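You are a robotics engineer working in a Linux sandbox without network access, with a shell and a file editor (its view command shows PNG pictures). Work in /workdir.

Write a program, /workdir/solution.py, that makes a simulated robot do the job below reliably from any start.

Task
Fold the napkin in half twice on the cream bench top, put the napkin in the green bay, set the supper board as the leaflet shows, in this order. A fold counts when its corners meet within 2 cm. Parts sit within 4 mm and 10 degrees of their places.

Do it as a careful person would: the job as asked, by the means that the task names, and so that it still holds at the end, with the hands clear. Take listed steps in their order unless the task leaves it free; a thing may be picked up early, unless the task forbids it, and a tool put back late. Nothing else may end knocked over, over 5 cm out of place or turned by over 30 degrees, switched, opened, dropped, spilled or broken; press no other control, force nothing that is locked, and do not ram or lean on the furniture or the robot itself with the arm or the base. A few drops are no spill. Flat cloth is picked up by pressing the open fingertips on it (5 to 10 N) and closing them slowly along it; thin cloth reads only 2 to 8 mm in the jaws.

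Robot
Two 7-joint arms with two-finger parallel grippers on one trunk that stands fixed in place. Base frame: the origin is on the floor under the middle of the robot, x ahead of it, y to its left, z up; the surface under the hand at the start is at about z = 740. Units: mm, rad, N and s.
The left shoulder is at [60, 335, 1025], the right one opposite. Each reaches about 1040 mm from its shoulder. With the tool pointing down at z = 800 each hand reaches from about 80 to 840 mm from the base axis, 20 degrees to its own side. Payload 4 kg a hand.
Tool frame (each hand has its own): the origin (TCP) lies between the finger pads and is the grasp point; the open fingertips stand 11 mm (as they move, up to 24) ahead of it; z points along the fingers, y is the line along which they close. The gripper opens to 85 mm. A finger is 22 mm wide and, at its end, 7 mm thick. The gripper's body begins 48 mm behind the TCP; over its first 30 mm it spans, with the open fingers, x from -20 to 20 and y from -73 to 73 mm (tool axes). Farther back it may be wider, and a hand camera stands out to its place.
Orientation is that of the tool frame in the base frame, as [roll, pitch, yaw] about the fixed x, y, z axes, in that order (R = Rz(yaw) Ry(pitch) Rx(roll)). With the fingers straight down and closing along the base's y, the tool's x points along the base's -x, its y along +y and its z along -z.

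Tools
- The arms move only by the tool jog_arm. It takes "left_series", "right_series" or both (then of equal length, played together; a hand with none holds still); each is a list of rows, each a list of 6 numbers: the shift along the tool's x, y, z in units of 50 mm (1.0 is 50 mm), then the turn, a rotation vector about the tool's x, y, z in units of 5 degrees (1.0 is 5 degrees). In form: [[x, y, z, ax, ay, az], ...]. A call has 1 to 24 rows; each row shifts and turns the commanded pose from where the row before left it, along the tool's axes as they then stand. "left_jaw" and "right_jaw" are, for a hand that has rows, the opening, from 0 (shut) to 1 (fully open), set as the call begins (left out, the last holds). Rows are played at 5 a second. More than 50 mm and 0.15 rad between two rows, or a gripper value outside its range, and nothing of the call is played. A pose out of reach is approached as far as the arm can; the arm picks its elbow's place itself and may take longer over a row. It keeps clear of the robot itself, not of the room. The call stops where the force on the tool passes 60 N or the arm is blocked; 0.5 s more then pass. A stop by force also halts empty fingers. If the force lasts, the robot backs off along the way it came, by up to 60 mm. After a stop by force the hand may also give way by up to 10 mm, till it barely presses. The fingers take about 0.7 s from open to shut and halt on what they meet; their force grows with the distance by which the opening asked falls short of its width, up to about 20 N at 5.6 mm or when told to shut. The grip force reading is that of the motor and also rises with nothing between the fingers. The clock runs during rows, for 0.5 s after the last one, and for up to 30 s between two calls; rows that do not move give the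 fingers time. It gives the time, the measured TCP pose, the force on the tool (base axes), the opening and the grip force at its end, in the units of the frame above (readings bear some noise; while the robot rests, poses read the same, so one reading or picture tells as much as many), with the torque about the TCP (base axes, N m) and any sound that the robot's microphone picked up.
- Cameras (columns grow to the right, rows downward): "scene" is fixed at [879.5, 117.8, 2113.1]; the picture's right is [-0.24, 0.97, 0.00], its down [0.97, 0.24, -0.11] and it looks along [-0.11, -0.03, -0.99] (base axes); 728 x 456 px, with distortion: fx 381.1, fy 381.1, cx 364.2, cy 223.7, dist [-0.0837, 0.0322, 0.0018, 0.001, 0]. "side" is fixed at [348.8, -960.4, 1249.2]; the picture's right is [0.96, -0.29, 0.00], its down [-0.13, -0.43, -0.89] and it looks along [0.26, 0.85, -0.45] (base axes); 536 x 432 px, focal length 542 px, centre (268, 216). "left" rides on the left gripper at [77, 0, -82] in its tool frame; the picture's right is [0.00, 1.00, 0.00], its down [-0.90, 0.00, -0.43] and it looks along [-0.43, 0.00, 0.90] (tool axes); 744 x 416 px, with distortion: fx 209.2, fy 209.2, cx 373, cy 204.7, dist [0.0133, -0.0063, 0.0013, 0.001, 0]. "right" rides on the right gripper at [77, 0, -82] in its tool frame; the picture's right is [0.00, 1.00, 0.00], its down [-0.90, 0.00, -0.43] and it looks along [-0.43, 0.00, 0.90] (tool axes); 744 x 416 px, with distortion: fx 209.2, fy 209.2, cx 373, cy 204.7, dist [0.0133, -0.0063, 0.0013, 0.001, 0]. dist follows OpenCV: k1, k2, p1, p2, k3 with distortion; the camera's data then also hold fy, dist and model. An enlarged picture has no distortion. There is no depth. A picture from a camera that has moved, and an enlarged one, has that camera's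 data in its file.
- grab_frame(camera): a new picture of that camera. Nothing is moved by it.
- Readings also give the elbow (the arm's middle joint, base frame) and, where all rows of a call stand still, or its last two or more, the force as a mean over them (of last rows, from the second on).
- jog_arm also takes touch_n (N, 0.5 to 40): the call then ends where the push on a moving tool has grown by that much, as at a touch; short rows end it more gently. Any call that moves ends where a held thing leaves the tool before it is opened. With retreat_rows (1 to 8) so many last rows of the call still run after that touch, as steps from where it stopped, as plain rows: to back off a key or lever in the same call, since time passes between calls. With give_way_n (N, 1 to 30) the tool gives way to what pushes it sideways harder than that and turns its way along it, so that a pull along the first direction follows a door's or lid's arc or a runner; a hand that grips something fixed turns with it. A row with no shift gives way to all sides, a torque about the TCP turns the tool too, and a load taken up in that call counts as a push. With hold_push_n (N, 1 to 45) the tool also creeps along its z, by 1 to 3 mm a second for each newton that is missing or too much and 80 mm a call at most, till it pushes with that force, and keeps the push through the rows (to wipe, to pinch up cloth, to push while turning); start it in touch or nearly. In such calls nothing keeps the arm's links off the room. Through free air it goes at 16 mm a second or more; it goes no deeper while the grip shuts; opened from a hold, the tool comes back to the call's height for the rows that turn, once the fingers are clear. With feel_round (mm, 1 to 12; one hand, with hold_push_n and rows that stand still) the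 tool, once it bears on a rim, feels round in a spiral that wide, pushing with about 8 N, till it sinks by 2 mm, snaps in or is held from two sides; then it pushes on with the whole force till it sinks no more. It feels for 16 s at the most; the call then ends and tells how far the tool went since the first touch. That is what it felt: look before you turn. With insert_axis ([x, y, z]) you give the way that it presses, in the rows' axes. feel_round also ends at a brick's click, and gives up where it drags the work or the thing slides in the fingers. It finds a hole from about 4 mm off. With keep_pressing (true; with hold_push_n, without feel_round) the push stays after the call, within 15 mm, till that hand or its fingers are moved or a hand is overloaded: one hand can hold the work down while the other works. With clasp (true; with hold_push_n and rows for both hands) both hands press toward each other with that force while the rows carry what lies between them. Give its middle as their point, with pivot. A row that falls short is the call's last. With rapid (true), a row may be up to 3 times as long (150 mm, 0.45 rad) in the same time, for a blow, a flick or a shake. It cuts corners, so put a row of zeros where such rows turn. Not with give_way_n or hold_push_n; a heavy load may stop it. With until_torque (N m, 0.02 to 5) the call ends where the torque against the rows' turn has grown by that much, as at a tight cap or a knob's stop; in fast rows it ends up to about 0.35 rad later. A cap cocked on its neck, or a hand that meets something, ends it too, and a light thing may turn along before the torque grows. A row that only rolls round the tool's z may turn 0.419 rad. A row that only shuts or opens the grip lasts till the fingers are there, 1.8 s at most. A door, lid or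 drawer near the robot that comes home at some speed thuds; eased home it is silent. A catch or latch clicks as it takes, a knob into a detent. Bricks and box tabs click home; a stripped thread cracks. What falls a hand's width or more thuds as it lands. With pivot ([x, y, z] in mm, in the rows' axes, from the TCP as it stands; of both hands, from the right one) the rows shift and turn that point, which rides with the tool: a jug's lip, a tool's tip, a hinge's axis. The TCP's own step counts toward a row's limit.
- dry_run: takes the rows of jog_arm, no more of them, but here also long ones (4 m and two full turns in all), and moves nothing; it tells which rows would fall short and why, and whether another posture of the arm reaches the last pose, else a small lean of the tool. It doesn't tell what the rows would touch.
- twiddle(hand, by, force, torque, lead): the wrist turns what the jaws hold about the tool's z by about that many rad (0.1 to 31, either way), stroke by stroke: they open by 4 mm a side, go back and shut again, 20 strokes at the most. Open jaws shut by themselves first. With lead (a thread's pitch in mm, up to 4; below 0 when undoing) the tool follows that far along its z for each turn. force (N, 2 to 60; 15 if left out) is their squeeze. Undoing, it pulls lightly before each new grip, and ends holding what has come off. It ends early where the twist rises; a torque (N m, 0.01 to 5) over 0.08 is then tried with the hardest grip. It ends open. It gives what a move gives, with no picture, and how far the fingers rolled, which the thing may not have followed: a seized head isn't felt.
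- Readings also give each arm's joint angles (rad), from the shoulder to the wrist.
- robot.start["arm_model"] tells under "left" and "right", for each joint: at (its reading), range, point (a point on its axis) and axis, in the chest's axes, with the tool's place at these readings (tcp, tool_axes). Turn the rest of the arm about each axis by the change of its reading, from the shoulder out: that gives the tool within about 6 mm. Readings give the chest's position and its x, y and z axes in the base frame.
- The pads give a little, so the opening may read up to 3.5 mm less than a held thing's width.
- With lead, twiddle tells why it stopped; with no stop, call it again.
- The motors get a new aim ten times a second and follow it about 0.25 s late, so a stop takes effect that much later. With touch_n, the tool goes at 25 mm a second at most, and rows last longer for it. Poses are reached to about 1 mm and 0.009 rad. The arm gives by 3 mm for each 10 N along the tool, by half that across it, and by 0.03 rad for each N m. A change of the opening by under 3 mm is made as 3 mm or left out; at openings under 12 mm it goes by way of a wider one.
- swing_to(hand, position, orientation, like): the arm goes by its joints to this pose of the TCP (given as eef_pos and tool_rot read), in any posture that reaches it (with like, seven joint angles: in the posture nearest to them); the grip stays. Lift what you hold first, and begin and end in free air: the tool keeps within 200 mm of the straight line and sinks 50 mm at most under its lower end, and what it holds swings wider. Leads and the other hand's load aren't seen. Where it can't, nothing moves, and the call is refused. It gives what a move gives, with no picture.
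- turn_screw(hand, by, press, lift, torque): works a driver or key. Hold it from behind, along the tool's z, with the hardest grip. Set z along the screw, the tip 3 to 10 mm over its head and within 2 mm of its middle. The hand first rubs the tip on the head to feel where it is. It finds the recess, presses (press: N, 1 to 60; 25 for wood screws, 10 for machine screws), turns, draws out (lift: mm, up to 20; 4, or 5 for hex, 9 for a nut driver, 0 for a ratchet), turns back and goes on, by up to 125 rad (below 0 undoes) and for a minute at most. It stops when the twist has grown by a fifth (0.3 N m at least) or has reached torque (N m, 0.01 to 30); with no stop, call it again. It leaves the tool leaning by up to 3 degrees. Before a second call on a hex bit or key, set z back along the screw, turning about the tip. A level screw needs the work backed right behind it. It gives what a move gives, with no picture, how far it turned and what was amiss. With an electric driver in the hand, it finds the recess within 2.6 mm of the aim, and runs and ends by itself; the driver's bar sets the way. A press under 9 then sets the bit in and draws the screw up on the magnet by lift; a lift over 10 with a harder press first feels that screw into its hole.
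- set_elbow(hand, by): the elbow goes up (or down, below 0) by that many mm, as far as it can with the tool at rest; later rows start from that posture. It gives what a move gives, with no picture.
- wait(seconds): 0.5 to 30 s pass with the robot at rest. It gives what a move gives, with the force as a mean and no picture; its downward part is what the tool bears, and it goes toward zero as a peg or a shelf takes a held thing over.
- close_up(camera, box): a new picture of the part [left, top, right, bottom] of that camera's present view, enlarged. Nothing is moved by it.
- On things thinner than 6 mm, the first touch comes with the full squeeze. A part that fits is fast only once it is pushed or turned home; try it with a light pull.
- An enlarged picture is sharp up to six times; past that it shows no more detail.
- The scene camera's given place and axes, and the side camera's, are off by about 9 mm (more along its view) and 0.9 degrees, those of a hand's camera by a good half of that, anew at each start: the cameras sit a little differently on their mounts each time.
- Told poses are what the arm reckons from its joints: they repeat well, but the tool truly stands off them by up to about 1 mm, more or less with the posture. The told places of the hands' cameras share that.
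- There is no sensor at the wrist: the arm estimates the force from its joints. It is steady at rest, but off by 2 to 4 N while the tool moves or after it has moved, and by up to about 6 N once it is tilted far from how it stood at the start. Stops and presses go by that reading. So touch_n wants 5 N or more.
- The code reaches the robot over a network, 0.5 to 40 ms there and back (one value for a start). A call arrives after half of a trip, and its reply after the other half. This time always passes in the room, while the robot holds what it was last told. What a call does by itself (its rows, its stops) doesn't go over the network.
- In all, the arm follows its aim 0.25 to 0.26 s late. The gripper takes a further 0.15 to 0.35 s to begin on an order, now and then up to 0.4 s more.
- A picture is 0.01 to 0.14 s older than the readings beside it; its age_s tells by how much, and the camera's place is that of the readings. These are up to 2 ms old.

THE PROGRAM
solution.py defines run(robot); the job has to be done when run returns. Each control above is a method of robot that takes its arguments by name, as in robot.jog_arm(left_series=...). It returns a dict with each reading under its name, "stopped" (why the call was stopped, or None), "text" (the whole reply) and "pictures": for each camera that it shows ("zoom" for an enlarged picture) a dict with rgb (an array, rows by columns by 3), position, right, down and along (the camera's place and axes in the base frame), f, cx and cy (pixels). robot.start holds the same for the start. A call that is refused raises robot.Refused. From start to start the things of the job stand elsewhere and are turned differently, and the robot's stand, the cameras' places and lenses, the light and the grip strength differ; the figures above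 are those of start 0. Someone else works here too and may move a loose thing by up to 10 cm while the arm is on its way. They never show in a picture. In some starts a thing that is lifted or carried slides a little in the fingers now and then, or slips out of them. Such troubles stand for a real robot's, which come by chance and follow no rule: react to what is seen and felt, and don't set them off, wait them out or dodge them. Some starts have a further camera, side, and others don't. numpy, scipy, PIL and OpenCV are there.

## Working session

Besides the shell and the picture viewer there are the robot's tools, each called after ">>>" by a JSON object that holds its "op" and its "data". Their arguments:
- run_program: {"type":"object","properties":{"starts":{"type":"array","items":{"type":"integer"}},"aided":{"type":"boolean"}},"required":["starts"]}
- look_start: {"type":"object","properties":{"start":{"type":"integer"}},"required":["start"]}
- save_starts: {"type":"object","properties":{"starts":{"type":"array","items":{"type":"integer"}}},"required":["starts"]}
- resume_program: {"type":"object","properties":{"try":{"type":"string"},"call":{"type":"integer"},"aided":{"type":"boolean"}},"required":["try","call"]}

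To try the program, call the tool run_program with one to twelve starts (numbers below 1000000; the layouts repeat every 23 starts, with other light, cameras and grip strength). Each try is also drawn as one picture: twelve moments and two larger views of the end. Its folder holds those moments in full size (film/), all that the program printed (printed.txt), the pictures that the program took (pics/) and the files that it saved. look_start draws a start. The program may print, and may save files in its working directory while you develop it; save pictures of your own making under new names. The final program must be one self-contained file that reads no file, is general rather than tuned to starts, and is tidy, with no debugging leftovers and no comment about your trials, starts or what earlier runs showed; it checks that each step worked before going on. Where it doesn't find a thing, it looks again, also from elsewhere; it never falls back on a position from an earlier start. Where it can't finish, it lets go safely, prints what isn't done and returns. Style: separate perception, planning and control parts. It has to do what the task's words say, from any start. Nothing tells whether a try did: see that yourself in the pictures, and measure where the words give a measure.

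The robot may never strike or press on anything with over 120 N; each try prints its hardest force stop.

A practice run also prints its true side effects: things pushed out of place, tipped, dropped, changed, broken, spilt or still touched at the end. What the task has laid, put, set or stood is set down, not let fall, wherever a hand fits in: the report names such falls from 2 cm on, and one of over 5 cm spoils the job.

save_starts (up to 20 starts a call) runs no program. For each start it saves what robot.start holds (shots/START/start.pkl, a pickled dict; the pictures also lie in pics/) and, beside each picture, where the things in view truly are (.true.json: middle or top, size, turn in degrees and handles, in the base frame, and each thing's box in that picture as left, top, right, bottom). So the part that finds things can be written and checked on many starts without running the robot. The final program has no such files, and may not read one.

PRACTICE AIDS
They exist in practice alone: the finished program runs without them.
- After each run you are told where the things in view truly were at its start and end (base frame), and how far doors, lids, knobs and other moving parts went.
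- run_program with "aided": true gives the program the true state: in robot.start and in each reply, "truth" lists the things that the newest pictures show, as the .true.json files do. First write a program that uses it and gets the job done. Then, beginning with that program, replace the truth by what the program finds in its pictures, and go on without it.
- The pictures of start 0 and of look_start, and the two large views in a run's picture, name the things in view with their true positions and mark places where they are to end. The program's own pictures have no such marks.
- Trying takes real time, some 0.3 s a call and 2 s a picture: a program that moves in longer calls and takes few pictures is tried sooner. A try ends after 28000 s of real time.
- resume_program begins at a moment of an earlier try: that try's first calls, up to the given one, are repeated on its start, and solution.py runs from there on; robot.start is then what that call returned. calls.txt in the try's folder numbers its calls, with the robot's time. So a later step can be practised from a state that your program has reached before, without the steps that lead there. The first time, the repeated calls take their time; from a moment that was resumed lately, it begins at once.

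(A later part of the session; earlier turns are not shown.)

```bash
cd /workdir && cat src/6_planning_cloth.py
```

```text
# ---------------------------------------------------------------- the napkin

OVERHANG = 110.0    # how far past the bench's end a corner may be drawn
SPAN = 235.0        # how far apart the hands hold two neighbouring corners
APEX_SPOT = 58.0    # how far from its middle, toward its closed corner, the folded napkin is taken
RIDGE = 126.0       # how far from the middle the hands pinch the line of the first fold
FIRST_GATHER = 52.0     # how wide the fingers open to pinch the first fold
SECOND_GATHER = 66.0    # and the second


def fingertips(point, axes, opening=0.0):
    """The tool's pose that puts the lowest part of its fingertips at a point."""
    low = np.clip(-axes[2, :2] / 0.05, -1, 1) * (0.9 * PAD, 5)
    return Pose(point - axes @ [*low, tip_length(opening)], axes)


class Room:
    """Where on the bench top there is room for the napkin."""

    def __init__(self, world):
        self.world, self.bench = world, world.bench

    def inside(self, points, aside=0.0):
        """How far points lie within the bench's edges; `aside` moves its two ends out."""
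        return (np.divide(BENCH_SIZE, 2) + (0, aside) - np.abs(self.bench.into(points)[..., :2])).min(-1)

    def clear(self, points):
        """How far points lie from the parts, the board and the leaflet that stands behind it."""
        columns, board = self.world.columns, self.world.board
        parts = (np.linalg.norm(points[..., None, :2] - columns[:, :2], axis=-1) - columns[:, 2]).min(-1)
        beside = (np.abs(board.into(points)[..., :2]) - BOARD_HALF).max(-1)
        local = (points - board.p) @ self.bench.R
        leaflet = np.maximum(BOARD_HALF[1] + 40 - local[..., 0], np.abs(local[..., 1]) - BOARD_HALF[0] - 40)
        return np.minimum(parts, np.minimum(beside + 10, leaflet))

    def free_side(self, near):
        """The way to the end of the bench, near a point, that nothing stands on, and where along it that end begins."""
        columns, board = self.world.columns[1:], self.world.board
        way = self.bench.R[:, 1] * np.sign((near - board.p) @ self.bench.R[:, 1])
        return way, np.max(columns[:, :2] @ way[:2] + columns[:, 2], initial=board.p @ way + BOARD_HALF[0] + 40)

    def free_end(self, points, near, aside=0.0):
        """How far points lie within that end of the bench."""
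        way, limit = self.free_side(near)
        return np.minimum(points @ way - limit, self.inside(points, aside))


@dataclass
class Pull:
    """A pull on the napkin: the points that the fingers pass, and which way its corner points at each."""
    points: np.ndarray
    headings: np.ndarray

    def poses(self, arm, inward=0.0, height=22.0):
        """The tool's pose for the pinch, `inward` from the first point, and its poses on the way."""
        spot, turns = self.points[0], self.headings - self.headings[0]
        twists = turns - [wrap(arm.outward(point) - arm.outward(spot)) for point in self.points]

        def effort(offset):
            side = self.headings[0] + offset
            twist = np.abs(wrap(side - arm.outward(spot)) + twists).max()
            return (least_lean(arm, spot, np.array(side)) + 0.4 * abs(wrap(offset, np.pi))
                    + 0.05 * twist + 2 * max(0.0, twist - 2.5))

        side = self.headings[0] + min(np.arange(16) * np.pi / 8, key=effort)
        grasp = spot - inward * toward(self.headings[0])
        pinch = fingertips(grasp, tool_axes(side, float(least_lean(arm, grasp, np.array(side)))))
        return pinch, [held_pose(arm, pinch.into(spot), point + UP * height, tool_axes(side + turn))
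                       for point, turn in zip(self.points[1:], turns[1:])]


def plan_pull(arm, room, cloth, tip, worth, overhang=OVERHANG):
    """The score of the best pull on a tip, and that pull.

    The napkin is taken to follow like a trailer. `worth` rates pulls by where they end, how far they
    turn the napkin and how far they draw it out. It may pass the bench's ends by `overhang`.
    """
    start = tip.spot
    offsets, bends, breaks = (each.ravel() for each in np.meshgrid(
        np.radians(np.arange(-90, 91, 10)), np.linspace(-0.008, 0.008, 17), (0, 8, 16)))
    points, axles = np.tile(start, (len(bends), 1)), np.tile(above(cloth.middle), (len(bends), 1))
    length = np.full(len(bends), norm(start - axles[0]))
    first, heading = bearing(start - axles[0]), tip.outward + offsets
    width = np.abs((cloth.outline - cloth.middle) @ toward(first + np.pi / 2)).max()
    tail = cloth.depth(cloth.middle, first)
    gain, alive = np.zeros(len(bends)), np.ones(len(bends), bool)
    trace, best = [(points, np.zeros(len(bends)))], (0.0, 0, 0)

    def margins(ahead):
        aside = np.cross(UP, ahead) * np.minimum(width + 0.15 * gain, max(width, 190))[:, None]
        body = np.stack([axles + aside, axles - aside, axles - ahead * tail, points + INSET * ahead, points], 1)
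        return room.free_end(body, cloth.middle, overhang) + (15, 15, 15, -20, -50)

    slack = np.minimum(margins(toward(first + gain)), 0)
    for index in range(1, 33):
        heading = heading + 20 * bends * (index > breaks)
        points = points + 20 * toward(heading)
        reach = np.linalg.norm(points - axles, axis=1)
        ahead = (points - axles) / reach[:, None]
        alive &= reach > length - 25
        more = np.maximum(reach - length, 0)
        gain, length = gain + more, np.minimum(length + 0.4 * more, np.maximum(length, DIAGONAL / 2 - INSET))
        axles = points - ahead * np.minimum(reach, length)[:, None]
        alive &= ((margins(ahead) > slack - 8).all(1) & (room.bench.into(points)[:, 0] < 200)
                  & (np.linalg.norm((points - arm.shoulder)[:, :2], axis=1) < REACH + 230))
        turns = trace[-1][1] + wrap(bearing(ahead) - first - trace[-1][1])
        trace.append((points, turns))
        scores = (worth(points, turns, gain) - 2 * index - 20 * np.abs(offsets) - 1000 * np.abs(bends)
                  - 0.4 * np.maximum(-room.inside(points), 0))
        scores[~alive | (np.abs(turns) > 2.7)] = -1
        best = max(best, (scores.max(), int(scores.argmax()), index))
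    score, choice, count = best
    points, turns = (np.array([step[k][choice] for step in trace[:count + 1]]) for k in (0, 1))
    return score, Pull(points, tip.outward + turns)


def plan_opening(arm, room, cloth, last):
    """The pull that is likeliest to open the napkin further, or None. `last` is the pull before it, if any."""
    tips = [tip for tip in cloth.tips() if room.inside(tip.spot, OVERHANG + 40) > 10]
    options = [(0.0, None)]
    for tip in tips[:6]:
        wanted = 2 * (DIAGONAL - cloth.depth(tip.p, tip.outward)) + 40
        score, pull = plan_pull(arm, room, cloth, tip, lambda points, turns, gain: np.minimum(gain, wanted),
                                OVERHANG if last else -25)
        trust = 1.0 if tip.lattice > 0.55 else 0.7 if tip.true else 0.2
        fresh = last is None or norm(tip.spot - last.points[-1]) > 70
        options.append((score * trust * (1.0 if fresh else 0.25), pull))
    return max(options, key=lambda option: option[0])[1]


def arm_gap(arms, ends):
    """How near two arms come, seen from above, when they are stretched to these points; arrays broadcast."""
    shares = np.linspace(0, 1, 10)[:, None]
    lines = [(arm.shoulder + shares * (end - arm.shoulder)[..., None, :]) @ (1, 1j, 0) for arm, end in zip(arms, ends)]
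    return np.abs(lines[0][..., :, None] - lines[1][..., None, :]).min((-1, -2))


def strain(arms, spots, easy=0.6, price=0.3):
    """How hard it is for two arms to reach these spots at once; up to about 1 will do."""
    leans = np.array([least_lean(arm, spot, arm.outward(spot)) for arm, spot in zip(arms, spots)])
    return (price * leans + 3 * np.maximum(leans - easy, 0)).sum(0) + 0.05 * np.maximum(150 - arm_gap(arms, spots), 0)


def plan_fetch(arm, arms, room, cloth, edges):
    """The pull that best brings the two corners of one of these edges within reach of both arms, or None."""
    options = [(0.0, None)]
    for edge, index in product(edges, (0, 1)):
        offset = edge[1 - index].spot - edge[index].spot

        def worth(points, turns, gain):
            partners = points + norm(offset) * toward(bearing(offset) + turns)
            eased = strain(arms, (points, partners)[::1 - 2 * index])
            return 500 / (1 + np.maximum(eased - 0.2, 0)) - 30 * np.abs(turns) - 0.2 * gain

        if room.inside(edge[index].spot, OVERHANG + 40) > 10:
            options.append(plan_pull(arm, room, cloth, edge[index], worth))
    return max(options, key=lambda option: option[0])[1]


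def plan_hang(arms, folders, room, edge):
    """Two pulls that lift the napkin by the corners of an edge and lay it flat where it can be folded.

    `arms` are the left and the right arm, `folders` the farther and the nearer one.
    """
    spots = np.array([tip.spot for tip in edge])
    middles = grid(room.bench, *np.divide(BENCH_SIZE, 2), 23).reshape(-1, 3)
    middles = middles[room.free_end(middles, spots[0]) > SIDE / 2]
    middles, yaws = np.repeat(middles, 17, 0), np.tile(room.bench.yaw + np.radians(np.linspace(120, 240, 17)), len(middles))
    ahead, across = toward(yaws), toward(yaws + np.pi / 2)
    ends = [middles + (SIDE / 2 - 0.7 * INSET) * ahead + sign * SPAN / 2 * across for sign in (-1, 1)]
    costs = strain(arms, ends) + 0.02 * crowding(room, middles, yaws)
    costs += 0.3 * np.min([fold_costs(folders, middles, yaws + turn * np.pi / 2) for turn in range(4)], 0)
    costs += 0.02 * np.maximum(55 - room.clear(np.array(ends)), 0).sum(0)
    runs = np.arange(330, 150, -20)
    costs = [costs + (330 - run) / 150 + strain(arms, [end - run * ahead + 335 * UP for end in ends], 1.45, 0.05) for run in runs]
    which, best = np.unravel_index(np.argmin(costs), np.shape(costs))
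    run, yaw, end = runs[which], yaws[best], (ends[0][best] + ends[1][best]) / 2
    DBG("  lay", room.bench.into(middles[best])[:2], round(np.degrees(wrap(yaw - room.bench.yaw))), "run", run, round(np.min(costs), 2))
    first, top = spots.mean(0), end - run * toward(yaw)
    turn = wrap(bearing(spots[1] - spots[0]) - np.pi / 2 - yaw)
    stops = [(first + share * (top - first) + height * UP, share) for share, height in ((0, 0), (0, 50), (0.4, 200), (1, 312))]
    stops += [(top + share * (end - top) + height * UP, 1) for share, height in ((0.08, 265), (0.33, 195), (0.6, 115), (0.85, 40), (1, 0))]
    middles, rests = np.array([stop[0] for stop in stops]), 1 - np.array([stop[1] for stop in stops])
    spans = SPAN + (norm(spots[1] - spots[0]) - SPAN) * rests
    return [Pull(middles + sign * spans[:, None] / 2 * toward(yaw + np.pi / 2 + turn * rests),
                 tip.outward + wrap(yaw + sign * np.pi / 4 - tip.outward) * (1 - rests)) for sign, tip in zip((-1, 1), edge)]


def square_corners(frame):
    """The corners of the flat napkin in a frame, counterclockwise."""
    return frame.out(np.array([(1, 1, 0), (-1, 1, 0), (-1, -1, 0), (1, -1, 0)]) * SIDE / 2)


def quarter_turns(frame):
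    return [frame.turned(turn * np.pi / 2) for turn in range(4)]


def least_lean(arm, points, sides, opening=0.0):
    """How much the tool must lean toward `sides` to put its fingertips at points; arrays broadcast."""
    leans = np.arange(0, 1.5, 0.025)
    offset = (points - arm.shoulder)[..., None, :]
    length = WRIST + tip_length(opening)
    stretch = np.sqrt((offset[..., 0] - length * np.sin(leans) * np.cos(sides)[..., None]) ** 2
                      + (offset[..., 1] - length * np.sin(leans) * np.sin(sides)[..., None]) ** 2
                      + (offset[..., 2] + length * np.cos(leans)) ** 2)
    return np.where(stretch < REACH - 3, leans, 2.0).min(-1)


def held_pose(arm, held, point, axes, stiffness=1.0):
    """The tool's pose with what it holds at a point, tilted as little as the arm's reach allows.

    A tilt about the fingers' closing line twists the cloth, and counts `stiffness` times.
    """
    sides = arm.outward(point) + np.pi / 2 + np.radians(np.arange(-80, 81, 5))
    tilts = -(np.arange(0, 1.5, 0.02)[:, None, None] * toward(sides)).reshape(-1, 3)
    options = Rotation.from_rotvec(tilts).as_matrix() @ axes
    stretch = np.linalg.norm(point - options @ (held + (0, 0, WRIST)) - arm.shoulder, axis=1)
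    costs = (tilts ** 2).sum(1) + (stiffness ** 2 - 1) * (tilts @ axes[:, 1]) ** 2 + np.maximum(stretch - REACH, 0)
    best = options[costs.argmin()]
    return Pose(point - best @ held, best)


def shove_poses(arm, start, goal, opening):
    """Tool poses that take the napkin, pressed at its middle, from one frame to another."""
    shares = np.linspace(0, 1, 7)
    points = above(start.p) + shares[:, None] * flat(goal.p - start.p)
    turns = shares * wrap(goal.yaw - start.yaw)
    options = [arm.outward(points[3]) + offset + turns - turns[3] for offset in np.radians([0, 20, -20, 40, -40])]
    sides = min(options, key=lambda each: least_lean(arm, points, each, opening).max())
    lean = least_lean(arm, points, sides, opening).max()
    return [fingertips(point, tool_axes(side, lean), opening).raised(start.p[2] - TOP) for point, side in zip(points, sides)]


def fold_leans(arms, middles, yaws):
    """The leans of the farther and the nearer hand for first folds with these middles and directions."""
    far, near = (least_lean(arm, middles + x * toward(yaws), yaws, FIRST_GATHER) for arm, x in zip(arms, (-RIDGE, RIDGE)))
    return np.maximum(far, near), near


def fold_costs(arms, middles, yaws):
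    """How hard it is for the farther and the nearer arm to pinch first folds with these middles and directions."""
    far, near = leans = fold_leans(arms, middles, yaws)
    wrists = [middles + toward(yaws) * (x - (WRIST + 24) * np.sin(lean))[:, None] for x, lean in zip((-RIDGE, RIDGE), leans)]
    askew = np.abs(wrap(yaws - arms[0].outward(middles)))
    return (0.3 * far + 3 * np.maximum(far - 0.5, 0) + 2 * near + 9 * np.maximum(askew - 1.3, 0)
            + 0.02 * np.maximum(130 - arm_gap(arms, wrists), 0))


def crowding(room, middles, yaws):
    """By how much room is lacking round the flat napkin with these middles and directions."""
    rim = np.array([(x, y) for x in np.linspace(-1, 1, 7) for y in np.linspace(-1, 1, 7) if max(abs(x), abs(y)) == 1])
    points = middles[:, None] + SIDE / 2 * toward(yaws[:, None] + bearing(rim)) * np.linalg.norm(rim, axis=1)[:, None]
    return np.maximum(-np.minimum(room.clear(points) - 15, room.inside(points) + 10).min(1), 0)


def fold_frame(arms, frame):
    """Of the flat napkin's four frames, the one whose x axis both hands reach best, and how hard that is."""
    frames = quarter_turns(frame)
    costs = fold_costs(arms, np.tile(above(frame.p), (4, 1)), np.array([each.yaw for each in frames]))
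    return frames[costs.argmin()], costs.min()


def places(room, frame, clearance):
    """Middles and directions all over the free end of the bench, and what it costs to take a frame there."""
    middles = grid(room.bench, *np.divide(BENCH_SIZE, 2), 18).reshape(-1, 3)
    middles = middles[room.free_end(middles, frame.p) > clearance]
    turns = np.tile(np.radians(np.arange(-180, 180, 7.5)), len(middles))
    middles = np.repeat(middles, 48, 0)
    return middles, frame.yaw + turns, np.linalg.norm(middles - frame.p, axis=1) / 700 + 0.15 * np.abs(turns)


def plan_berth(arms, room, frame):
    """A frame near that of the flat napkin in which both hands can fold it."""
    middles, yaws, costs = places(room, frame, 100)
    yaws = np.where(np.abs(yaws - frame.yaw) < 0.8, yaws, frame.yaw)
    best = np.argmin(costs + fold_costs(arms, middles, yaws) + 0.02 * crowding(room, middles, yaws))
    return Pose.level(middles[best], yaws[best])


def plan_slide(corners, frame, goal):
    """Where to press on the flat napkin, and where to slide that spot, to bring it nearer to a goal.

    Only outward slides keep it flat. It is taken to follow as a rigid sheet would.
    """
    options = []
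    for tip, askew, length in product(corners, np.radians(np.arange(-45, 46, 15)), range(20, 91, 10)):
        start, spoke = above(tip.p - 28 * toward(tip.outward)), bearing(tip.p - frame.p)
        turn = length * np.sin(askew) / (0.62 * DIAGONAL)
        middle = frame.p + length * (np.cos(askew) * toward(spoke) + 0.3 * np.sin(askew) * toward(spoke + np.pi / 2))
        rest = np.hypot(norm(flat(goal.p - middle)), DIAGONAL / 2 * wrap(goal.yaw - frame.yaw - turn, np.pi / 2))
        options.append((rest + 25 * (not tip.true), start, start + length * toward(spoke + askew)))
    return min(options, key=lambda option: option[0])[1:]


def plan_unfolding(arms, room, frame):
    """A frame for the strip in which the left and the right hand both reach the corners of its open edge."""
    middles, yaws, costs = places(room, frame, SIDE / 2 + 5)
    spots = [middles + 52 * toward(yaws) + side * 130 * toward(yaws + np.pi / 2) for side in (-1, 1)]
    best = np.argmin(costs + strain(arms, spots) + np.maximum(np.abs(wrap(yaws - room.bench.yaw - np.pi)) - 0.5, 0))
    return Pose.level(middles[best], yaws[best], frame.p[2] - TOP)


def plan_strip(arms, room, frame, leg=0):
    """A frame for the strip in which the nearer hand can pinch it across, and both can press on its ends.

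    With `leg`, that hand is also to turn a leaf over from the strip's left (1) or right (-1) end.
    """
    middles, yaws, costs = places(room, frame, 110)
    wrists = middles - leg * 440 * toward(yaws + np.pi / 2) + 200 * UP
    stretch = np.linalg.norm(wrists - arms[1].shoulder, axis=1)
    costs += abs(leg) * np.maximum(np.maximum(stretch - REACH, 300 - stretch), 0) / 100
    turned_away = np.maximum(np.abs(wrap(yaws - arms[1].outward(middles))) - 2.0, 0)
    ends = np.array([middles + x * toward(yaws) + y * toward(yaws + np.pi / 2) for x in (-75, 75) for y in (-154, 0, 154)])
    crowded = np.maximum(-np.minimum(room.clear(ends) - 30, room.inside(ends) - 5).min(0), 0)
    best = np.argmin(costs + 5 * turned_away + 0.03 * crowded + least_lean(arms[1], middles + 30 * toward(yaws), yaws)
                     + np.min([fold_costs(arms, middles, yaws + side * np.pi / 2) for side in (-1, 1)], 0))
    return Pose.level(middles[best], yaws[best], frame.p[2] - TOP)


def turning_way(arm, frame, leg, reach):
    """The pinch on the hem of the square's top leaf, and the tool poses that turn that leaf over like a page."""
    spot = above(frame.out([-8, leg * (reach - 25), 0]))
    side = arm.outward(spot) + wrap(frame.yaw - arm.outward(spot), np.pi)
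    pinch = fingertips(spot, tool_axes(side, float(least_lean(arm, spot, np.array(side)))))
    back = -leg * frame.R[:, 1]
    stops = ((10, 40, 0), (55, 92, 0.1), (125, 118, 0.3), (195, 95, 0.6), (245, 50, 0.9), (280, 24, 1.0))
    return pinch.raised(8), [held_pose(arm, pinch.into(spot), spot + run * back + level * UP,
                                       rot(tilt * np.cross(UP, back)) @ pinch.R) for run, level, tilt in stops]


def laying_ways(side):
    """Moves of the first fold's line that lift the cloth, draw it back, and lay it down toward a side.

    The fingers end tilted along the cloth, so that its layers are not bent and shifted on each other.
    """
    hang, back = (SIDE - FIRST_GATHER) / 2, 260 - SIDE / 4
    stages = ([(back, 35, 0)], [(back, hang + 35, 0), (back / 2, hang + 35, 0), (0, hang + 25, 0)],
              [(25, hang + 2, 0), (70, hang - 12, 0.1), (110, 0.73 * hang, 0.3), (150, 0.5 * hang, 0.5),
               (190, 36, 0.7), (225, 20, 0.7), (260, 14, 0.7)])
    return [[Pose(side * (run - back) + UP * level, rot(tilt * np.cross(UP, side))) for run, level, tilt in stage]
            for stage in stages]


def pinch_across(arm, frame, opening):
    """The tool's pose that pinches a pleat along a frame's x axis with the camera ahead, or None if it can't."""
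    spot = above(frame.p)
    for lean in sorted(np.arange(-0.5, 1.0, 0.025), key=abs):
        pose = fingertips(spot, tool_axes(frame.yaw, lean))
        if arm.reaches(pose, pose.raised(25)) and abs(wrap(frame.yaw - arm.outward(spot))) < 2.5:
            return pose
    return None


def stagger(legs, bottom):
    """How far apart the ends of the strip's layers come to lie, with its right (0) or left (1) half beneath."""
    return float(np.ptp(legs + 4.0 * (np.arange(2) == bottom)))


def ironing_way(arm, room, pinch, spot, bottom):
    """Tool poses that hang a pinched strip before the bench's front edge, and draw it back over that edge.

    So drawn, its ends can't catch on the bench and curl under. Returns them with the way that the
    pleat then runs.
    """
    bench, (way, limit) = room.bench, room.free_side(spot)
    edge = bench.out([-BENCH_SIZE[0] / 2, 0, 0])
    edge = edge + way * (limit + 150 - edge @ way)
    yaw, ahead = bench.yaw + (0.5 - bottom) * np.pi, bench.R[:, 0]
    stops = ((-55, SIDE / 2, 0.3), (-55, 22, 0.7), (75, 18, 0.6), (160, 14, 0.35))
    return [held_pose(arm, pinch.into(spot), above(edge + run * ahead, level),
                      rot(tilt * np.cross(UP, ahead)) @ spin(yaw - pinch.yaw) @ pinch.R, 4)
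            for run, level, tilt in stops], yaw


def bay_entry(board, napkin):
    """The bay's frame with x the way that the napkin comes in, and how far before it the board begins."""
    sign = -np.sign(board.into(napkin)[0])
    return Pose.level(board.out(BAY_MIDDLE), board.yaw + np.pi * (sign < 0)), BOARD_HALF[0] + sign * BAY_MIDDLE[0]


def plan_parking(arm, room, bay, part):
    """A free spot on the bench for a part, past the bay as the napkin comes and easy to reach."""
    spots = grid(room.bench, *np.divide(BENCH_SIZE, 2), 15).reshape(-1, 3)
    space = np.minimum(np.minimum(room.clear(spots), room.inside(spots) + 20) - part.kind.radius, 65)
    stretch = np.maximum(np.linalg.norm((spots - arm.shoulder)[:, :2], axis=1) - REACH + 40, 0)
    scores = space - 0.2 * stretch - 0.02 * np.linalg.norm(spots - part.pose.p, axis=1)
    return spots[np.argmax(np.where(bay.into(spots)[:, 0] > 50, scores, -np.inf))]


@dataclass
class Delivery:
    """How the folded napkin goes to the bay: by which hand, from which frame, and through which frames."""
    hand: str
    start: Pose
    route: list

    def poses(self, arm, frame):
        """The tool's pose at the pinch, if the napkin lies in this frame, and its poses on the route."""
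        spot = above(frame.out([APEX_SPOT, 0, 0]))
        lean, turn = min((float(least_lean(arm, spot, np.array(frame.yaw + turn), 78)) + 1e-3 * abs(wrap(
            frame.yaw + turn - arm.outward(spot))), turn) for turn in (0, np.pi))
        pinch = fingertips(spot, tool_axes(frame.yaw + turn, lean))
        return pinch, [held_pose(arm, pinch.into(spot), each.p, each.R @ tool_axes(turn, lean)) for each in self.route]


def plan_delivery(arms, board, napkin):
    """The napkin is drawn by its closed corner over the bay's wall, and turned square with it inside."""
    bay, run_up = bay_entry(board, napkin)
    stops = ((-run_up - 65, 0, 45, 0), (-run_up + 15, 0, 50, 0), (-85, 0, 50, 0),
             (-30, 2, 45, 5), (15, 20, 36, 27), (44, 48, 22, 52))

    def effort(plan):
        pinch, poses = plan.poses(arms[plan.hand], plan.start)
        leans = [np.arccos(np.clip(-pose.R[2, 2], -1, 1)) for pose in (pinch, *poses)]
        return (1.5 * leans[0] + 0.7 * max(leans) + 3 * abs(poses[-1].R[2, 1]) + 0.3 * leans[-1]
                + 0.3 * abs(wrap(plan.start.yaw - bay.yaw)) + norm(poses[-1].p - arms[plan.hand].shoulder) / 5000)

    return min((Delivery(hand, bay @ Pose(np.array([-run_up - 180, 0, 0]), spin(askew)),
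                         [bay @ Pose(np.array([x, sign * y, height]), spin(sign * np.radians(turn)))
                          for x, y, height, turn in stops])
                for hand in arms for sign in (1, -1) for askew in np.radians([0, 25, -25, 45, -45])), key=effort)
```

```bash
cd /workdir && cat src/7_control.py; cat facelib.py e83.py e84.py e85.py
```

```text
# ======================================================================================
# Control
# ======================================================================================

STILL = [[0.0] * 6]
TOUCH = 5.0


class Rig:
    """The robot's arms and cameras."""

    def __init__(self, robot):
        self.robot = robot
        self.reading = start = robot.start
        self.arms = {hand: Arm(start["arm_model"][hand], np.array(start["chest position"])) for hand in HANDS}
        self.mounts = {camera: np.zeros(6) for camera in start["pictures"]}
        self.tints = {camera: np.zeros(2) for camera in start["pictures"]}
        self.lenses = {camera: View(picture, np.zeros(6), (0, 0)) for camera, picture in start["pictures"].items()}
        self.cameras = {hand: self.pose(hand).inverse() @ self.lenses[hand].told for hand in HANDS}

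    def pose(self, hand):
        return Pose(np.array(self.reading[hand + "_eef_pos"], float),
                    Rotation.from_euler("xyz", self.reading[hand + "_tool_rot"]).as_matrix())

    def width(self, hand):
        return self.reading[hand + "_width"]

    def holds(self, *hands):
        """Whether there is cloth between the shut fingers of all these hands."""
        return all(self.width(hand) > 0.6 for hand in hands)

    def look(self, camera, points=None):
        """An enlarged view that holds these points, or the whole view."""
        lens = self.lenses[camera]
        size = np.array(lens.rgb.shape[1::-1])
        low, high = np.zeros(2), size
        if points is not None:
            if camera in HANDS:
                lens.told = self.pose(camera) @ self.cameras[camera]
            lens.remount(self.mounts[camera])
            pixels = np.clip(lens.project(np.reshape(points, (-1, 3))), 0, size)
            half = size / 2 * np.clip(np.max(np.ptp(pixels, axis=0) / size), 1 / 6, 1)
            middle = np.clip((pixels.min(0) + pixels.max(0)) / 2, half, size - half)
            low, high = middle - half, middle + half
        return self.enlarge(camera, (*low, *high))

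    def enlarge(self, camera, box):
        reply = self.robot.close_up(camera=camera, box=[int(round(value)) for value in box])
        return View(reply["pictures"]["zoom"], self.mounts[camera], self.tints[camera])

    def play(self, rows, opening=None, **options):
        """Plays the rows of each hand. Returns why they were stopped, or None."""
        for first in range(0, len(next(iter(rows.values()))), 24):
            series = {hand + "_series": rows[hand][first:first + 24] for hand in rows}
            if opening is not None:
                series.update({hand + "_jaw": float(np.clip(opening / OPENING, 0, 1)) for hand in rows})
            self.reading = self.robot.jog_arm(**series, **options)
            if self.reading["stopped"]:
                break
        return self.reading["stopped"]

    def follow(self, ways, step=45.0, turn=0.145, opening=None, **options):
        """Takes the hands through their lists of poses, in step with each other."""
        now = {hand: self.pose(hand) for hand in ways}
        rows = {hand: [] for hand in ways}
        for goals in zip(*ways.values()):
            legs = {hand: (goal.p - now[hand].p, rotvec(now[hand].R.T @ goal.R)) for hand, goal in zip(ways, goals)}
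            count = int(np.ceil(max(max(norm(shift) / step, norm(twist) / turn) for shift, twist in legs.values()) - 1e-4))
            for hand, (shift, twist) in legs.items():
                for index in range(count):
                    axes = now[hand].R @ rot(twist * index / count)
                    rows[hand].append((np.r_[shift @ axes / 50, twist / np.radians(5)] / count).tolist())
            now = dict(zip(ways, goals))
        return self.play({hand: rows[hand] or STILL for hand in rows}, opening, **options)

    def move(self, hand, *poses, **options):
        return self.follow({hand: poses}, **options)

    def way(self, hand, goal, start=None):
        return self.arms[hand].way(start or self.pose(hand), goal, self.reading[hand + "_joint angles"][6])

    def travel(self, hand, goal, clear=140.0, **options):
        """Goes to a pose by way of at least this height over the bench."""
        start, arm = self.pose(hand), self.arms[hand]
        if norm(flat(goal.p - start.p)) < 25 and norm(rotvec(start.R.T @ goal.R)) < 0.2:
            return self.move(hand, goal, **options)
        ends = [pose.raised(max(0.0, TOP + clear - pose.p[2])) for pose in (start, goal)]
        stop = self.move(hand, ends[0], *self.way(hand, ends[1], ends[0]), goal, **options)
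        if stop or (arm.reaches(goal) and norm(self.pose(hand).p - goal.p) > 15):
            self.move(hand, self.pose(hand).raised(30))
            stop = self.move(hand, *self.way(hand, ends[1]), goal)
        return stop

    def settle(self, hand, goal, **options):
        """Goes to a pose nearby and corrects till the tool is there."""
        for _ in range(3):
            self.move(hand, goal, **options)
            if norm(self.pose(hand).p - goal.p) < 0.3:
                break

    def pause(self, hands, rows=1, opening=None, **options):
        return self.play({hand: STILL * rows for hand in hands}, opening, **options)

    def grip(self, hands, opening, **options):
        """Sends the fingers to an opening and waits till they have come to rest."""
        self.pause(hands, 4, opening, **options)
        for _ in range(8):
            before = [self.width(hand) for hand in hands]
            self.pause(hands, 2, **options)
            if np.allclose([self.width(hand) for hand in hands], before, atol=0.35):
                break

    def touch(self, hand, goal, slack, step=3.0):
        """Goes toward a pose till the tool meets something.

        The force reading can feign a touch, so one that comes more than `slack` early must repeat.
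        """
        for _ in range(4):
            before = self.pose(hand).p
            stopped = self.move(hand, goal, step=step, touch_n=TOUCH)
            here = self.pose(hand).p
            if not stopped or norm(here - goal.p) < slack or norm(here - before) < 0.8:
                break

    def downward(self, *hands):
        """Straight down, in the axes of these hands' tools as nearly as may be."""
        return unit(sum(-UP @ self.pose(hand).R for hand in hands)).tolist()

    def rest(self, *hands):
        for hand in hands:
            goal = self.arms[hand].rest_pose()
            if norm(self.pose(hand).p - goal.p) > 20:
                self.travel(hand, goal, clear=250)

    def view_from_above(self, hand, point, distance, half, turn=0.0, lean=0.44):
        """Takes the hand's camera over a point and returns a view of the square round it."""
        pose = self.arms[hand].vantage(self.cameras[hand], point, distance, turn, lean)
        self.travel(hand, pose)
        self.pause([hand])
        return self.look(hand, point + lathe(((half, 0),), 8))

    def view_past_fingers(self, hand, point, distance):
        """Takes the hand's camera over a point and returns the part of its view that the fingers leave free."""
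        self.travel(hand, self.arms[hand].vantage(self.cameras[hand], point, distance, lean=0.15, aim=0.3))
        self.pause([hand])
        lens = self.lenses[hand]
        bottom = lens.centre[1] + 0.16 * lens.f
        half = bottom / 2 * lens.rgb.shape[1] / lens.rgb.shape[0]
        return self.enlarge(hand, (lens.centre[0] - half, 0, lens.centre[0] + half, bottom))

    def hover(self, hand, pose, opening):
        """Brings a hand over a pose, in another posture of the arm if need be."""
        goal = pose.raised(60)
        self.travel(hand, goal, opening=opening)
        if norm(self.pose(hand).p - goal.p) > 8:
            DBG("  short", hand, self.pose(hand).p - goal.p)
            high = goal.raised(60)
            try:
                self.reading = self.robot.swing_to(hand=hand, position=high.p.tolist(),
                                                   orientation=Rotation.from_matrix(high.R).as_euler("xyz").tolist())
            except self.robot.Refused:
                pass
            self.move(hand, goal)
        if norm(self.pose(hand).p - goal.p) > 8:
            raise Failure("the napkin is out of reach")

    def press(self, poses, opening, push):
        """Brings each hand's fingertips down on cloth, to about its pose. Returns the options that keep up the push."""
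        for hand, pose in poses.items():
            self.hover(hand, pose, opening)
        self.follow({hand: [pose.raised(20)] for hand, pose in poses.items()}, step=20)
        bias = np.mean([self.reading[hand + "_ft_force"][2] for hand in poses])
        for hand, pose in poses.items():
            self.touch(hand, pose.raised(-10), 20)
        hold = dict(hold_push_n=float(np.clip(push + bias / 2, 2, 35)), insert_axis=self.downward(*poses))
        self.pause(poses, 2 + int(push / 5), **hold)
        DBG("   press", bias, [(self.pose(h).p - p.p, self.reading[h + "_ft_force"], round(np.degrees(np.arccos(min(1, -p.R[2, 2]))))) for h, p in poses.items()])
        return hold

    def stroke(self, hand, poses, opening, push):
        """Presses on cloth at the first pose, slides it along through the others and lifts off."""
        hold = self.press({hand: poses[0]}, opening, push)
        height = self.pose(hand).p[2] - poses[0].p[2]
        self.move(hand, *(pose.raised(height) for pose in poses[1:]), step=12, turn=0.1, **hold)
        self.move(hand, self.pose(hand).raised(70))

    def pinch(self, poses, opening, push):
        """Closes each hand's fingers along the cloth that they press on. Returns whether they all hold it."""
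        hold = self.press(poses, opening, push)
        self.pause(poses, 2, 0, **hold)
        for _ in range(4):
            before = [self.width(hand) for hand in poses]
            self.pause(poses, 2, **hold)
            if np.allclose([self.width(hand) for hand in poses], before, atol=0.35):
                break
        self.follow({hand: [self.pose(hand).raised(5 + 0.3 * push)] for hand in poses}, step=6)
        DBG("  pinch", [(h, self.width(h), self.reading[h + "_grasp_force"]) for h in poses])
        return self.holds(*poses)

    def pleat(self, poses, opening, snug=14.0, push=8.0):
        """Gathers an even pleat of all layers between each hand's fingers. Returns whether they all hold it.

        The fingers close by small steps, so that lower layers follow, and stop pressing before they
        shut, so that no layer is squeezed out.
        """
        hold = self.press(poses, opening, push)
        for width in np.linspace(opening, snug, 1 + int(np.ceil((opening - snug) / 14)))[1:]:
            self.pause(poses, 2, width, **hold)
        self.follow({hand: [self.pose(hand).raised(2.5 + 0.3 * push)] for hand in poses}, step=6)
        self.pause(poses, 3, 0)
        self.pause(poses, 2)
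        DBG("  pleat", [(h, self.width(h), self.reading[h + "_grasp_force"]) for h in poses])
        return self.holds(*poses)

    def unpinch(self, hands, opening, push=3.0):
        """Sets each hand's pleat down and smooths it out as the fingers open."""
        for hand in hands:
            if abs(self.pose(hand).R[2, 1]) < 0.08:
                self.touch(hand, self.pose(hand).raised(-35), 30)
                self.pause([hand], 3, opening, hold_push_n=push, insert_axis=self.downward(hand))
            else:
                self.move(hand, self.pose(hand).raised(-10))
                self.pause([hand], 3, 22)
        self.follow({hand: [self.pose(hand).raised(70)] for hand in hands}, step=20)

    def slip_off(self, hands):
        """Lets go of a fold that lies on the bench, and draws the fingers off it."""
        self.pause(hands, 4, 18)
        clear = {hand: self.pose(hand).along(0, 0, -45) for hand in hands}
        self.follow({hand: [pose, pose.raised(50)] for hand, pose in clear.items()}, step=14)


def edge_axes(yaw, swing, tilt, hand):
    inner = 1.0 if hand == 'right' else -1.0
    return spin(yaw) @ rot([0, tilt, 0]) @ spin(swing) @ np.array([[0, 0, 1], [inner, 0, 0], [0, inner, 0]])
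def tip_pose(point, axes): return Pose(point - 23.9 * axes[:, 2], axes)
def EDGE(f): return f.place.bench @ Pose(np.array([-345.0, 0, 0]), np.eye(3))
def pinch_hang(f, centre, L=275, over=28):
    rig = f.rig; E = EDGE(f)
    cloth = f.look(); corners = cloth.corners()
    edges = list(zip(corners, corners[1:] + corners[:1]))
    edge = min(edges, key=lambda e: strain(f.pair, [t.spot for t in e]) + abs(wrap(bearing(e[1].p - e[0].p) - E.yaw + np.pi / 2)))
    spots = np.array([tip.spot for tip in edge]); first = spots.mean(0); yaw = E.yaw + np.pi
    turn = wrap(bearing(spots[1] - spots[0]) - np.pi / 2 - yaw)
    top = E.out([0, centre, 0])
    stops = [(first + share * (top - first) + height * UP, share) for share, height in ((0, 0), (0, 50), (0.4, 200), (1, 312))]
    T = L - over
    stops += [(E.out([x, centre, z - 22]), 1) for x, z in ((-50, 320), (-50, L - 60), (30, L - 62), (110, 180), (180, 125), (225, 60), (T - 2, 24))]
    middles, rests = np.array([s[0] for s in stops]), 1 - np.array([s[1] for s in stops])
    spans = SPAN + (norm(spots[1] - spots[0]) - SPAN) * rests
    pulls = [Pull(middles + sign * spans[:, None] / 2 * toward(yaw + np.pi / 2 + turn * rests),
                 tip.outward + wrap(yaw + sign * np.pi / 4 - tip.outward) * (1 - rests)) for sign, tip in zip((-1, 1), edge)]
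    return dict(zip(HANDS, pulls))
def slide_to_edge(f, centre, over=28):
    rig = f.rig; E = EDGE(f)
    C = true_corners(); C = sorted(sorted(C, key=lambda c: E.into(c)[0])[:2], key=lambda c: -E.into(c)[1])
    along = unit(flat(C[0] - C[1])); inward = np.cross(along, UP)
    starts = [above(c + s * 25 * along + 48 * inward) for c, s in zip(C, (-1, 1))]
    half = norm(starts[0] - starts[1]) / 2
    goals = [E.out([48 - over, centre + s * (half + 3), 0]) for s in (1, -1)]
    ways = {h: shove_poses(rig.arms[h], Pose.level(a, 0), Pose.level(b, 0), 10) for h, a, b in zip(HANDS, starts, goals)}
    hold = rig.press({h: ways[h][0] for h in f.hands}, 10, 6)
    rig.follow({h: [p.raised(rig.pose(h).p[2] - ways[h][0].p[2]) for p in ways[h][1:]] for h in HANDS}, step=12, turn=0.1, **hold)
    rig.follow({h: [rig.pose(h).raised(90)] for h in HANDS})
def face_take(f, ys, swings, tilt=0.4, opening=70, gap=3.0, shut=0):
    rig = f.rig; E = EDGE(f)
    axes = {h: edge_axes(E.yaw, s, tilt, h) for h, s in zip(HANDS, swings)}
    back = {h: gap + PAD * abs(np.sin(s)) for h, s in zip(HANDS, swings)}
    def at(x, z): return {h: tip_pose(E.out([x - back[h], y, z]), axes[h]) for h, y in zip(HANDS, ys)}
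    for h in f.hands: rig.travel(h, at(40, 170)[h], clear=170, opening=opening); DBG('  over', h, rig.pose(h).p - at(40, 170)[h].p, np.round(rig.reading[h + '_joint angles'], 2).tolist())
    for x, z in ((-45, 90), (-45, -12), (0, -8), (0, 1)):
        rig.follow({h: [p] for h, p in at(x, z).items()}, step=20)
        DBG('  at', x, z, [(rig.pose(h).p - at(x, z)[h].p, rig.reading[h + '_ft_force']) for h in HANDS])
    DBG('  open', SIDEV(rig, E.out([0, np.mean(ys), 0]), 200), TIPV(rig, 'left'), LOCAL(E))
    rig.grip(HANDS, shut)
    DBG('  shut', [(rig.width(h), rig.reading[h + '_grasp_force'], rig.reading[h + '_ft_force']) for h in HANDS], TIPV(rig, 'left'), LOCAL(E))
    return at
def lay_and_fold(f, at, ys, swings, top, L, tag=''):
    rig = f.rig; E = EDGE(f); mid = np.mean(ys)
    held = {h: rig.pose(h).into(true_corners()[i]) for h, i in zip(HANDS, top)}
    def go(stops, step=22):
        rig.follow({h: [at(x, z)[h] for x, z in stops] for h in HANDS}, step=step); rig.pause(HANDS, 2)
        return [rig.width(h) for h in HANDS], [(rig.pose(h).into(true_corners()[i]) - held[h]).round().tolist() for h, i in zip(HANDS, top)] if 0 else ''
    go([(0, 30), (-10, 150), (-40, L + 15)]); DBG(' hang', SIDEV(rig, E.out([-20, mid, 150]), 330), LOCAL(E), [(rig.pose(h).into(true_corners()[i]) - held[h]) for h, i in zip(HANDS, top)])
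    go([(-55, L + 15), (-55, L - 55), (40, L - 55), (130, 185), (215, 135), (270, 105)]); DBG(' laid', SIDEV(rig, E.out([130, mid, 60]), 300), LOCAL(E))
    def targets(u, z):
        C = true_corners(); low = sorted((C[i] for i in range(4) if i not in top), key=lambda c: -E.into(c)[1])
        now = [at(0, 0)[h].out(held[h]) for h in HANDS]
        a, b = (Pose.level(np.mean(P, 0), bearing(P[0] - P[1]) - np.pi / 2) for P in (now, low))
        return {h: ((b.along(u) @ a.inverse()) @ at(0, 0)[h]).raised(z) for h in HANDS}
    rig.follow({h: [targets(u, z)[h] for u, z in ((190, 125), (110, 115), (55, 75))] for h in HANDS}, step=18); rig.pause(HANDS, 2)
    DBG(' near', SIDEV(rig, E.out([80, mid, 30]), 240), PEEK(rig, 'left', E), LOCAL(E))
    rig.follow({h: [targets(u, z)[h] for u, z in ((20, 40), (0, 20))] for h in HANDS}, step=12); rig.pause(HANDS, 2)
    DBG(' down', SIDEV(rig, E.out([80, mid, 30]), 240), LOCAL(E), [rig.reading[h + '_ft_force'] for h in HANDS])
    rig.pause(HANDS, 4, 14)
    rig.follow({h: [rig.pose(h).moved(E.R @ [-40, 0, 8]), rig.pose(h).moved(E.R @ [-50, 0, 120])] for h in HANDS}, step=14)
    DBG(' off', SIDEV(rig, E.out([80, mid, 10]), 240), LOCAL(E))
def scoop(f, hands, ys, swings, tilt=0.4, opening=54, gap=3.0, shut=0, deeper=0):
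    rig = f.rig; E = EDGE(f)
    axes = {h: edge_axes(E.yaw, s, tilt, h) for h, s in zip(hands, swings)}
    back = {h: gap + PAD * abs(np.sin(s)) for h, s in zip(hands, swings)}
    def low(x, z): return {h: Pose(E.out([x - back[h], y, z]) - axes[h] @ [0, -np.sign(axes[h][2, 1]) * opening / 2, tip_length(opening)], axes[h]) for h, y in zip(hands, ys)}
    for h in f.hands:
        if h in hands: rig.travel(h, low(20, 130)[h], clear=170, opening=opening); DBG('  over', h, rig.pose(h).p - low(20, 130)[h].p, np.round(rig.reading[h + '_joint angles'], 2).tolist())
    rig.follow({h: [low(x, z)[h] for x, z in ((-50, 60), (-50, -38), (0, -38))] for h in hands}, step=20)
    rig.follow({h: [low(x, z)[h] for x, z in ((0, -38), (0, 4), (deeper, 8))] for h in hands}, step=10)
    DBG('  open', [(rig.pose(h).p - low(deeper, 8)[h].p, rig.reading[h + '_ft_force']) for h in hands], SIDEV(rig, E.out([0, np.mean(ys), 0]), 200), LOCAL(E))
    rig.grip(hands, shut)
    tips = {h: E.into(rig.pose(h).out([0, 0, 23.9])) for h in hands}
    DBG('  shut', [(rig.width(h), rig.reading[h + '_grasp_force'], tips[h]) for h in hands], TIPV(rig, hands[0]), LOCAL(E))
    def at(x, z): return {h: tip_pose(E.out([x, tips[h][1], z]), axes[h]) for h in hands}
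    return at
def shove_via(f, frames, opening=70):
    poses = []
    side0 = f.arm.outward(frames[0].p) - wrap(frames[-1].yaw - frames[0].yaw) / 2
    for a, b in zip(frames, frames[1:]):
        for s in np.linspace(0, 1, 5)[bool(poses):]:
            fr = a.blend(b, s); poses.append(fingertips(above(fr.p, 4), tool_axes(side0 + wrap(fr.yaw - frames[0].yaw)), opening))
    f.rig.stroke(f.hand, poses, opening, 4); f.middle = frames[-1].p
def clamp(f, hands, ys, swings, tilt=0.25, gap=3.0):
    rig = f.rig; E = EDGE(f); ys = dict(zip(hands, ys)); swings = dict(zip(hands, swings))
    back = {h: gap + PAD * abs(np.sin(swings[h])) for h in hands}
    def at(x, z, t=tilt): return {h: tip_pose(E.out([x - back[h], ys[h], z]), edge_axes(E.yaw, swings[h], t, h)) for h in hands}
    for h in f.hands:
        if h in hands: rig.travel(h, at(20, 150, 0.5)[h], clear=170, opening=54)
    rig.follow({h: [at(*q)[h] for q in ((-50, 80, 0.4), (-50, -14), (-10, -14))] for h in hands}, step=20)
    rig.follow({h: [at(*q)[h] for q in ((7, -14), (3, -4))] for h in hands}, step=8)
    DBG('  in', [(rig.pose(h).p - at(3, -4)[h].p, rig.reading[h + '_ft_force']) for h in hands], LOCAL(E))
    rig.pause(hands, 4, 28); rig.follow({h: [at(0, 2)[h]] for h in hands})
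    rig.grip(hands, 0)
    DBG('  shut', [(rig.width(h), rig.reading[h + '_grasp_force']) for h in hands], TIPV(rig, hands[0]), LOCAL(E))
    return at
def run(robot):
    rig, f = quick(robot); E = EDGE(f)
    DBG(LOCAL(E))
    f.draw({h: pinch_hang(f, 330)[h] for h in f.hands}) if 0 else None
    pulls = pinch_hang(f, 330); f.draw({h: pulls[h] for h in f.hands})
    DBG('IRONED', Spy.me.n, SIDEV(rig, E.out([100, 330, 0]), 260), LOCAL(E))
    C = true_corners(); top = sorted(sorted(range(4), key=lambda i: E.into(C[i])[0])[:2], key=lambda i: -E.into(C[i])[1])
    over = -E.into(C[top])[:, 0]
    if over.min() < 18 or over.max() > 36:
        slide_to_edge(f, E.into(C[top])[:, 1].mean()); DBG('SLID', Spy.me.n, SIDEV(rig, E.out([100, 330, 0]), 260), LOCAL(E))
    C = true_corners()
    ys = E.into(C[top])[:, 1] + (-16, 20); swings = (-0.2, 0.55)
    at = face_take(f, ys, swings); DBG('TAKEN', Spy.me.n)
    lay_and_fold(f, at, ys, swings, top, 285)
    f.middle = E.out([90, 330, 0]); f.locate(E.yaw); DBG('FOLD1', Spy.me.n, LOCAL(E))
def run(robot):
    rig, f = quick(robot); E = EDGE(f)
    strip = f.locate(E.yaw + np.pi)
    shove_via(f, [strip, Pose.level(E.out([175, 330, 0]), E.yaw + np.pi / 2, 5), Pose.level(E.out([154 - 24, 330, 0]), E.yaw + np.pi / 2, 5)])
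    strip = f.locate(E.yaw + np.pi / 2); DBG('TURNED', Spy.me.n, E.into(strip.p), SIDEV(rig, E.out([100, 330, 0]), 260), LOCAL(E))
    q = E.into(f.cloth.outline); q = q[q[:, 0] < 30]; ys = (q[:, 1].max() - 17, q[:, 1].min() + 24); swings = (-0.35, 0.55)
    at = scoop(f, HANDS, ys, swings); DBG('TAKEN', Spy.me.n)
    C = true_corners(); top = sorted(range(4), key=lambda i: E.into(C[i])[0])[:2]; low = [i for i in range(4) if i not in top]
    held = rig.pose('left').into(C[top].mean(0)); mid = np.mean(ys); L = 275
    def go(stops, step=22): rig.follow({h: [at(x, z)[h] for x, z in stops] for h in HANDS}, step=step); rig.pause(HANDS, 2)
    go([(0, 50), (-10, 150), (-40, L + 15)]); DBG(' hang', SIDEV(rig, E.out([-20, mid, 150]), 330), LOCAL(E), rig.pose('left').into(true_corners()[top].mean(0)) - held)
    go([(-55, L + 15), (-55, L - 55), (40, L - 55), (130, 185), (215, 135), (270, 105)]); DBG(' laid', SIDEV(rig, E.out([130, mid, 60]), 300), LOCAL(E))
    def targets(u, z):
        d = flat(true_corners()[low].mean(0) - at(0, 0)['left'].out(held))
        return {h: at(u, z)[h].moved(d) for h in HANDS}
    rig.follow({h: [targets(u, z)[h] for u, z in ((190, 125), (110, 115), (55, 75))] for h in HANDS}, step=18); rig.pause(HANDS, 2)
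    DBG(' near', SIDEV(rig, E.out([80, mid, 30]), 240), PEEK(rig, 'left', E), PEEK(rig, 'right', E), LOCAL(E))
    rig.follow({h: [targets(u, z)[h] for u, z in ((15, 45), (-4, 32), (0, 22))] for h in HANDS}, step=12); rig.pause(HANDS, 2)
    DBG(' down', SIDEV(rig, E.out([80, mid, 30]), 240), LOCAL(E), [rig.reading[h + '_ft_force'] for h in HANDS])
    rig.pause(HANDS, 4, 16)
    rig.follow({h: [rig.pose(h).moved(E.R @ [-45, 0, 8]), rig.pose(h).moved(E.R @ [-55, 0, 120])] for h in HANDS}, step=14)
    DBG(' off', SIDEV(rig, E.out([80, mid, 10]), 240), LOCAL(E))
    f.middle = E.out([100, 330, 0]); sq = f.locate(E.yaw, 8); DBG('FOLD2', Spy.me.n, LOCAL(E))
    shove_via(f, [sq, Pose.level(E.out([76 - 24, 330, 0]), E.yaw, 8)], 60)
    sq = f.locate(E.yaw, 8); DBG('EDGE', Spy.me.n, LOCAL(E))
    q = E.into(f.cloth.outline); q = q[q[:, 0] < 30]
    at = scoop(f, ['left'], [q[:, 1].max() - 35], [-0.4], shut=0); DBG('TAKEN', Spy.me.n)
    grip = E.along(0, E.into(sq.p)[1]).inverse() @ at(24, 0)['left']
    h = 'left'; rig.move(h, at(0, 60)[h], at(0, 200)[h], step=20); rig.pause([h], 2)
    DBG(' hang', SIDEV(rig, E.out([0, 330, 130]), 260), LOCAL(E))
    B = Pose.level(f.place.bench.out([-110 - 76, -70, 0]), E.yaw, DECK)
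    def bay(u, z, t): return (B.along(u, 0, z) @ Pose(np.zeros(3), rot([0, t, 0]))) @ grip
    rig.move(h, bay(100, 190, 0.3), bay(125, 135, 0.3), step=25); rig.pause([h], 2)
    DBG(' over', SIDEV(rig, B.out([80, 0, 60]), 260), LOCAL(B))
    rig.move(h, bay(90, 115, 0.3), bay(40, 80, 0.3), bay(10, 48, 0.3), bay(0, 34, 0.3), step=14); rig.pause([h], 2)
    DBG(' down', SIDEV(rig, B.out([80, 0, 30]), 220), LOCAL(B), rig.reading['left_ft_force'])
    rig.pause([h], 4, 20)
    rig.move(h, rig.pose(h).moved(E.R @ [-35, 0, 18]), rig.pose(h).moved(E.R @ [-45, 0, 120]), step=12)
    DBG(' off', SIDEV(rig, B.out([80, 0, 10]), 220), LOCAL(B))
    f.middle = B.out([76, 0, 0]); f.locate(E.yaw, 20); DBG('DONE', Spy.me.n)
def run(robot):
    rig, f = quick(robot); E = EDGE(f)
    strip = f.locate(E.yaw + np.pi / 2)
    q = E.into(f.cloth.outline); q = q[q[:, 0] < 30]; ys = (q[:, 1].max() - 17, q[:, 1].min() + 24); swings = (-0.35, 0.55)
    at = clamp(f, HANDS, ys, swings); DBG('TAKEN', Spy.me.n)
    C = true_corners(); top = sorted(range(4), key=lambda i: E.into(C[i])[0])[:2]; low = [i for i in range(4) if i not in top]
    held = rig.pose('left').into(C[top].mean(0)); mid = np.mean(ys); L = 280
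    def go(stops, step=22):
        rig.follow({h: [at(*q)[h] for q in stops] for h in HANDS}, step=step); rig.pause(HANDS, 2)
        return [round(norm(rig.pose(h).p - at(*stops[-1])[h].p)) for h in HANDS]
    def M(): rig.look('left'); C = E.into(true_corners()); return 'low', C[low[1]] - C[low[0]], C[low].mean(0)
    go([(0, 50), (-10, 150, .4), (-40, L + 25, .4)]); DBG(' hang .4', M())
    r = go([(-55, L + 15, .4), (-55, L - 55, .4), (40, L - 55, .4), (130, 185, .4), (215, 135, .4), (250, 120, .4)]); DBG(' laid .4', r, M())
    go([(150, 240, .6), (60, L + 35, .9), (-30, L + 35, 1.2)]); DBG(' hang 1.2', M(), SIDEV(rig, E.out([-20, mid, 150]), 330))
    r = go([(-30, L - 45, 1.2), (50, L - 50, 1.2), (130, 185, 1.0), (205, 145, .8), (240, 125, .7)]); DBG(' laid 1.2', r, M(), SIDEV(rig, E.out([130, mid, 60]), 300))
    go([(150, 240, .8), (60, L + 35, 1.0), (10, L + 35, 1.2)]); DBG(' hang 1.2', M())
    r = go([(50, L + 12, 1.2), (100, L - 5, 1.1), (150, 0.75 * L, 1.0), (205, 0.55 * L, .8), (240, 125, .7)]); DBG(' touch 1.2', r, M(), SIDEV(rig, E.out([130, mid, 60]), 300))
    def targets(u, z):
        d = flat(true_corners()[low].mean(0) - at(0, 0, .7)['left'].out(held))
        return {h: at(u, z, .7)[h].moved(d) for h in HANDS}
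    rig.follow({h: [targets(u, z)[h] for u, z in ((170, 125), (110, 115), (55, 75))] for h in HANDS}, step=18); rig.pause(HANDS, 2)
    DBG(' near', M(), PEEK(rig, 'left', E), PEEK(rig, 'right', E), LOCAL(E))
    rig.follow({h: [targets(u, z)[h] for u, z in ((15, 42), (0, 28), (3, 18))] for h in HANDS}, step=12); rig.pause(HANDS, 2)
    DBG(' down', SIDEV(rig, E.out([80, mid, 30]), 240), LOCAL(E), [rig.reading[h + '_ft_force'] for h in HANDS])
    rig.pause(HANDS, 4, 16)
    rig.follow({h: [rig.pose(h).moved(E.R @ [-40, 0, 14]), rig.pose(h).moved(E.R @ [-55, 0, 120])] for h in HANDS}, step=14)
    DBG(' off', SIDEV(rig, E.out([80, mid, 10]), 240), LOCAL(E))
    f.middle = E.out([100, 330, 0]); sq = f.locate(E.yaw, 8); DBG('FOLD2', Spy.me.n, LOCAL(E))
```

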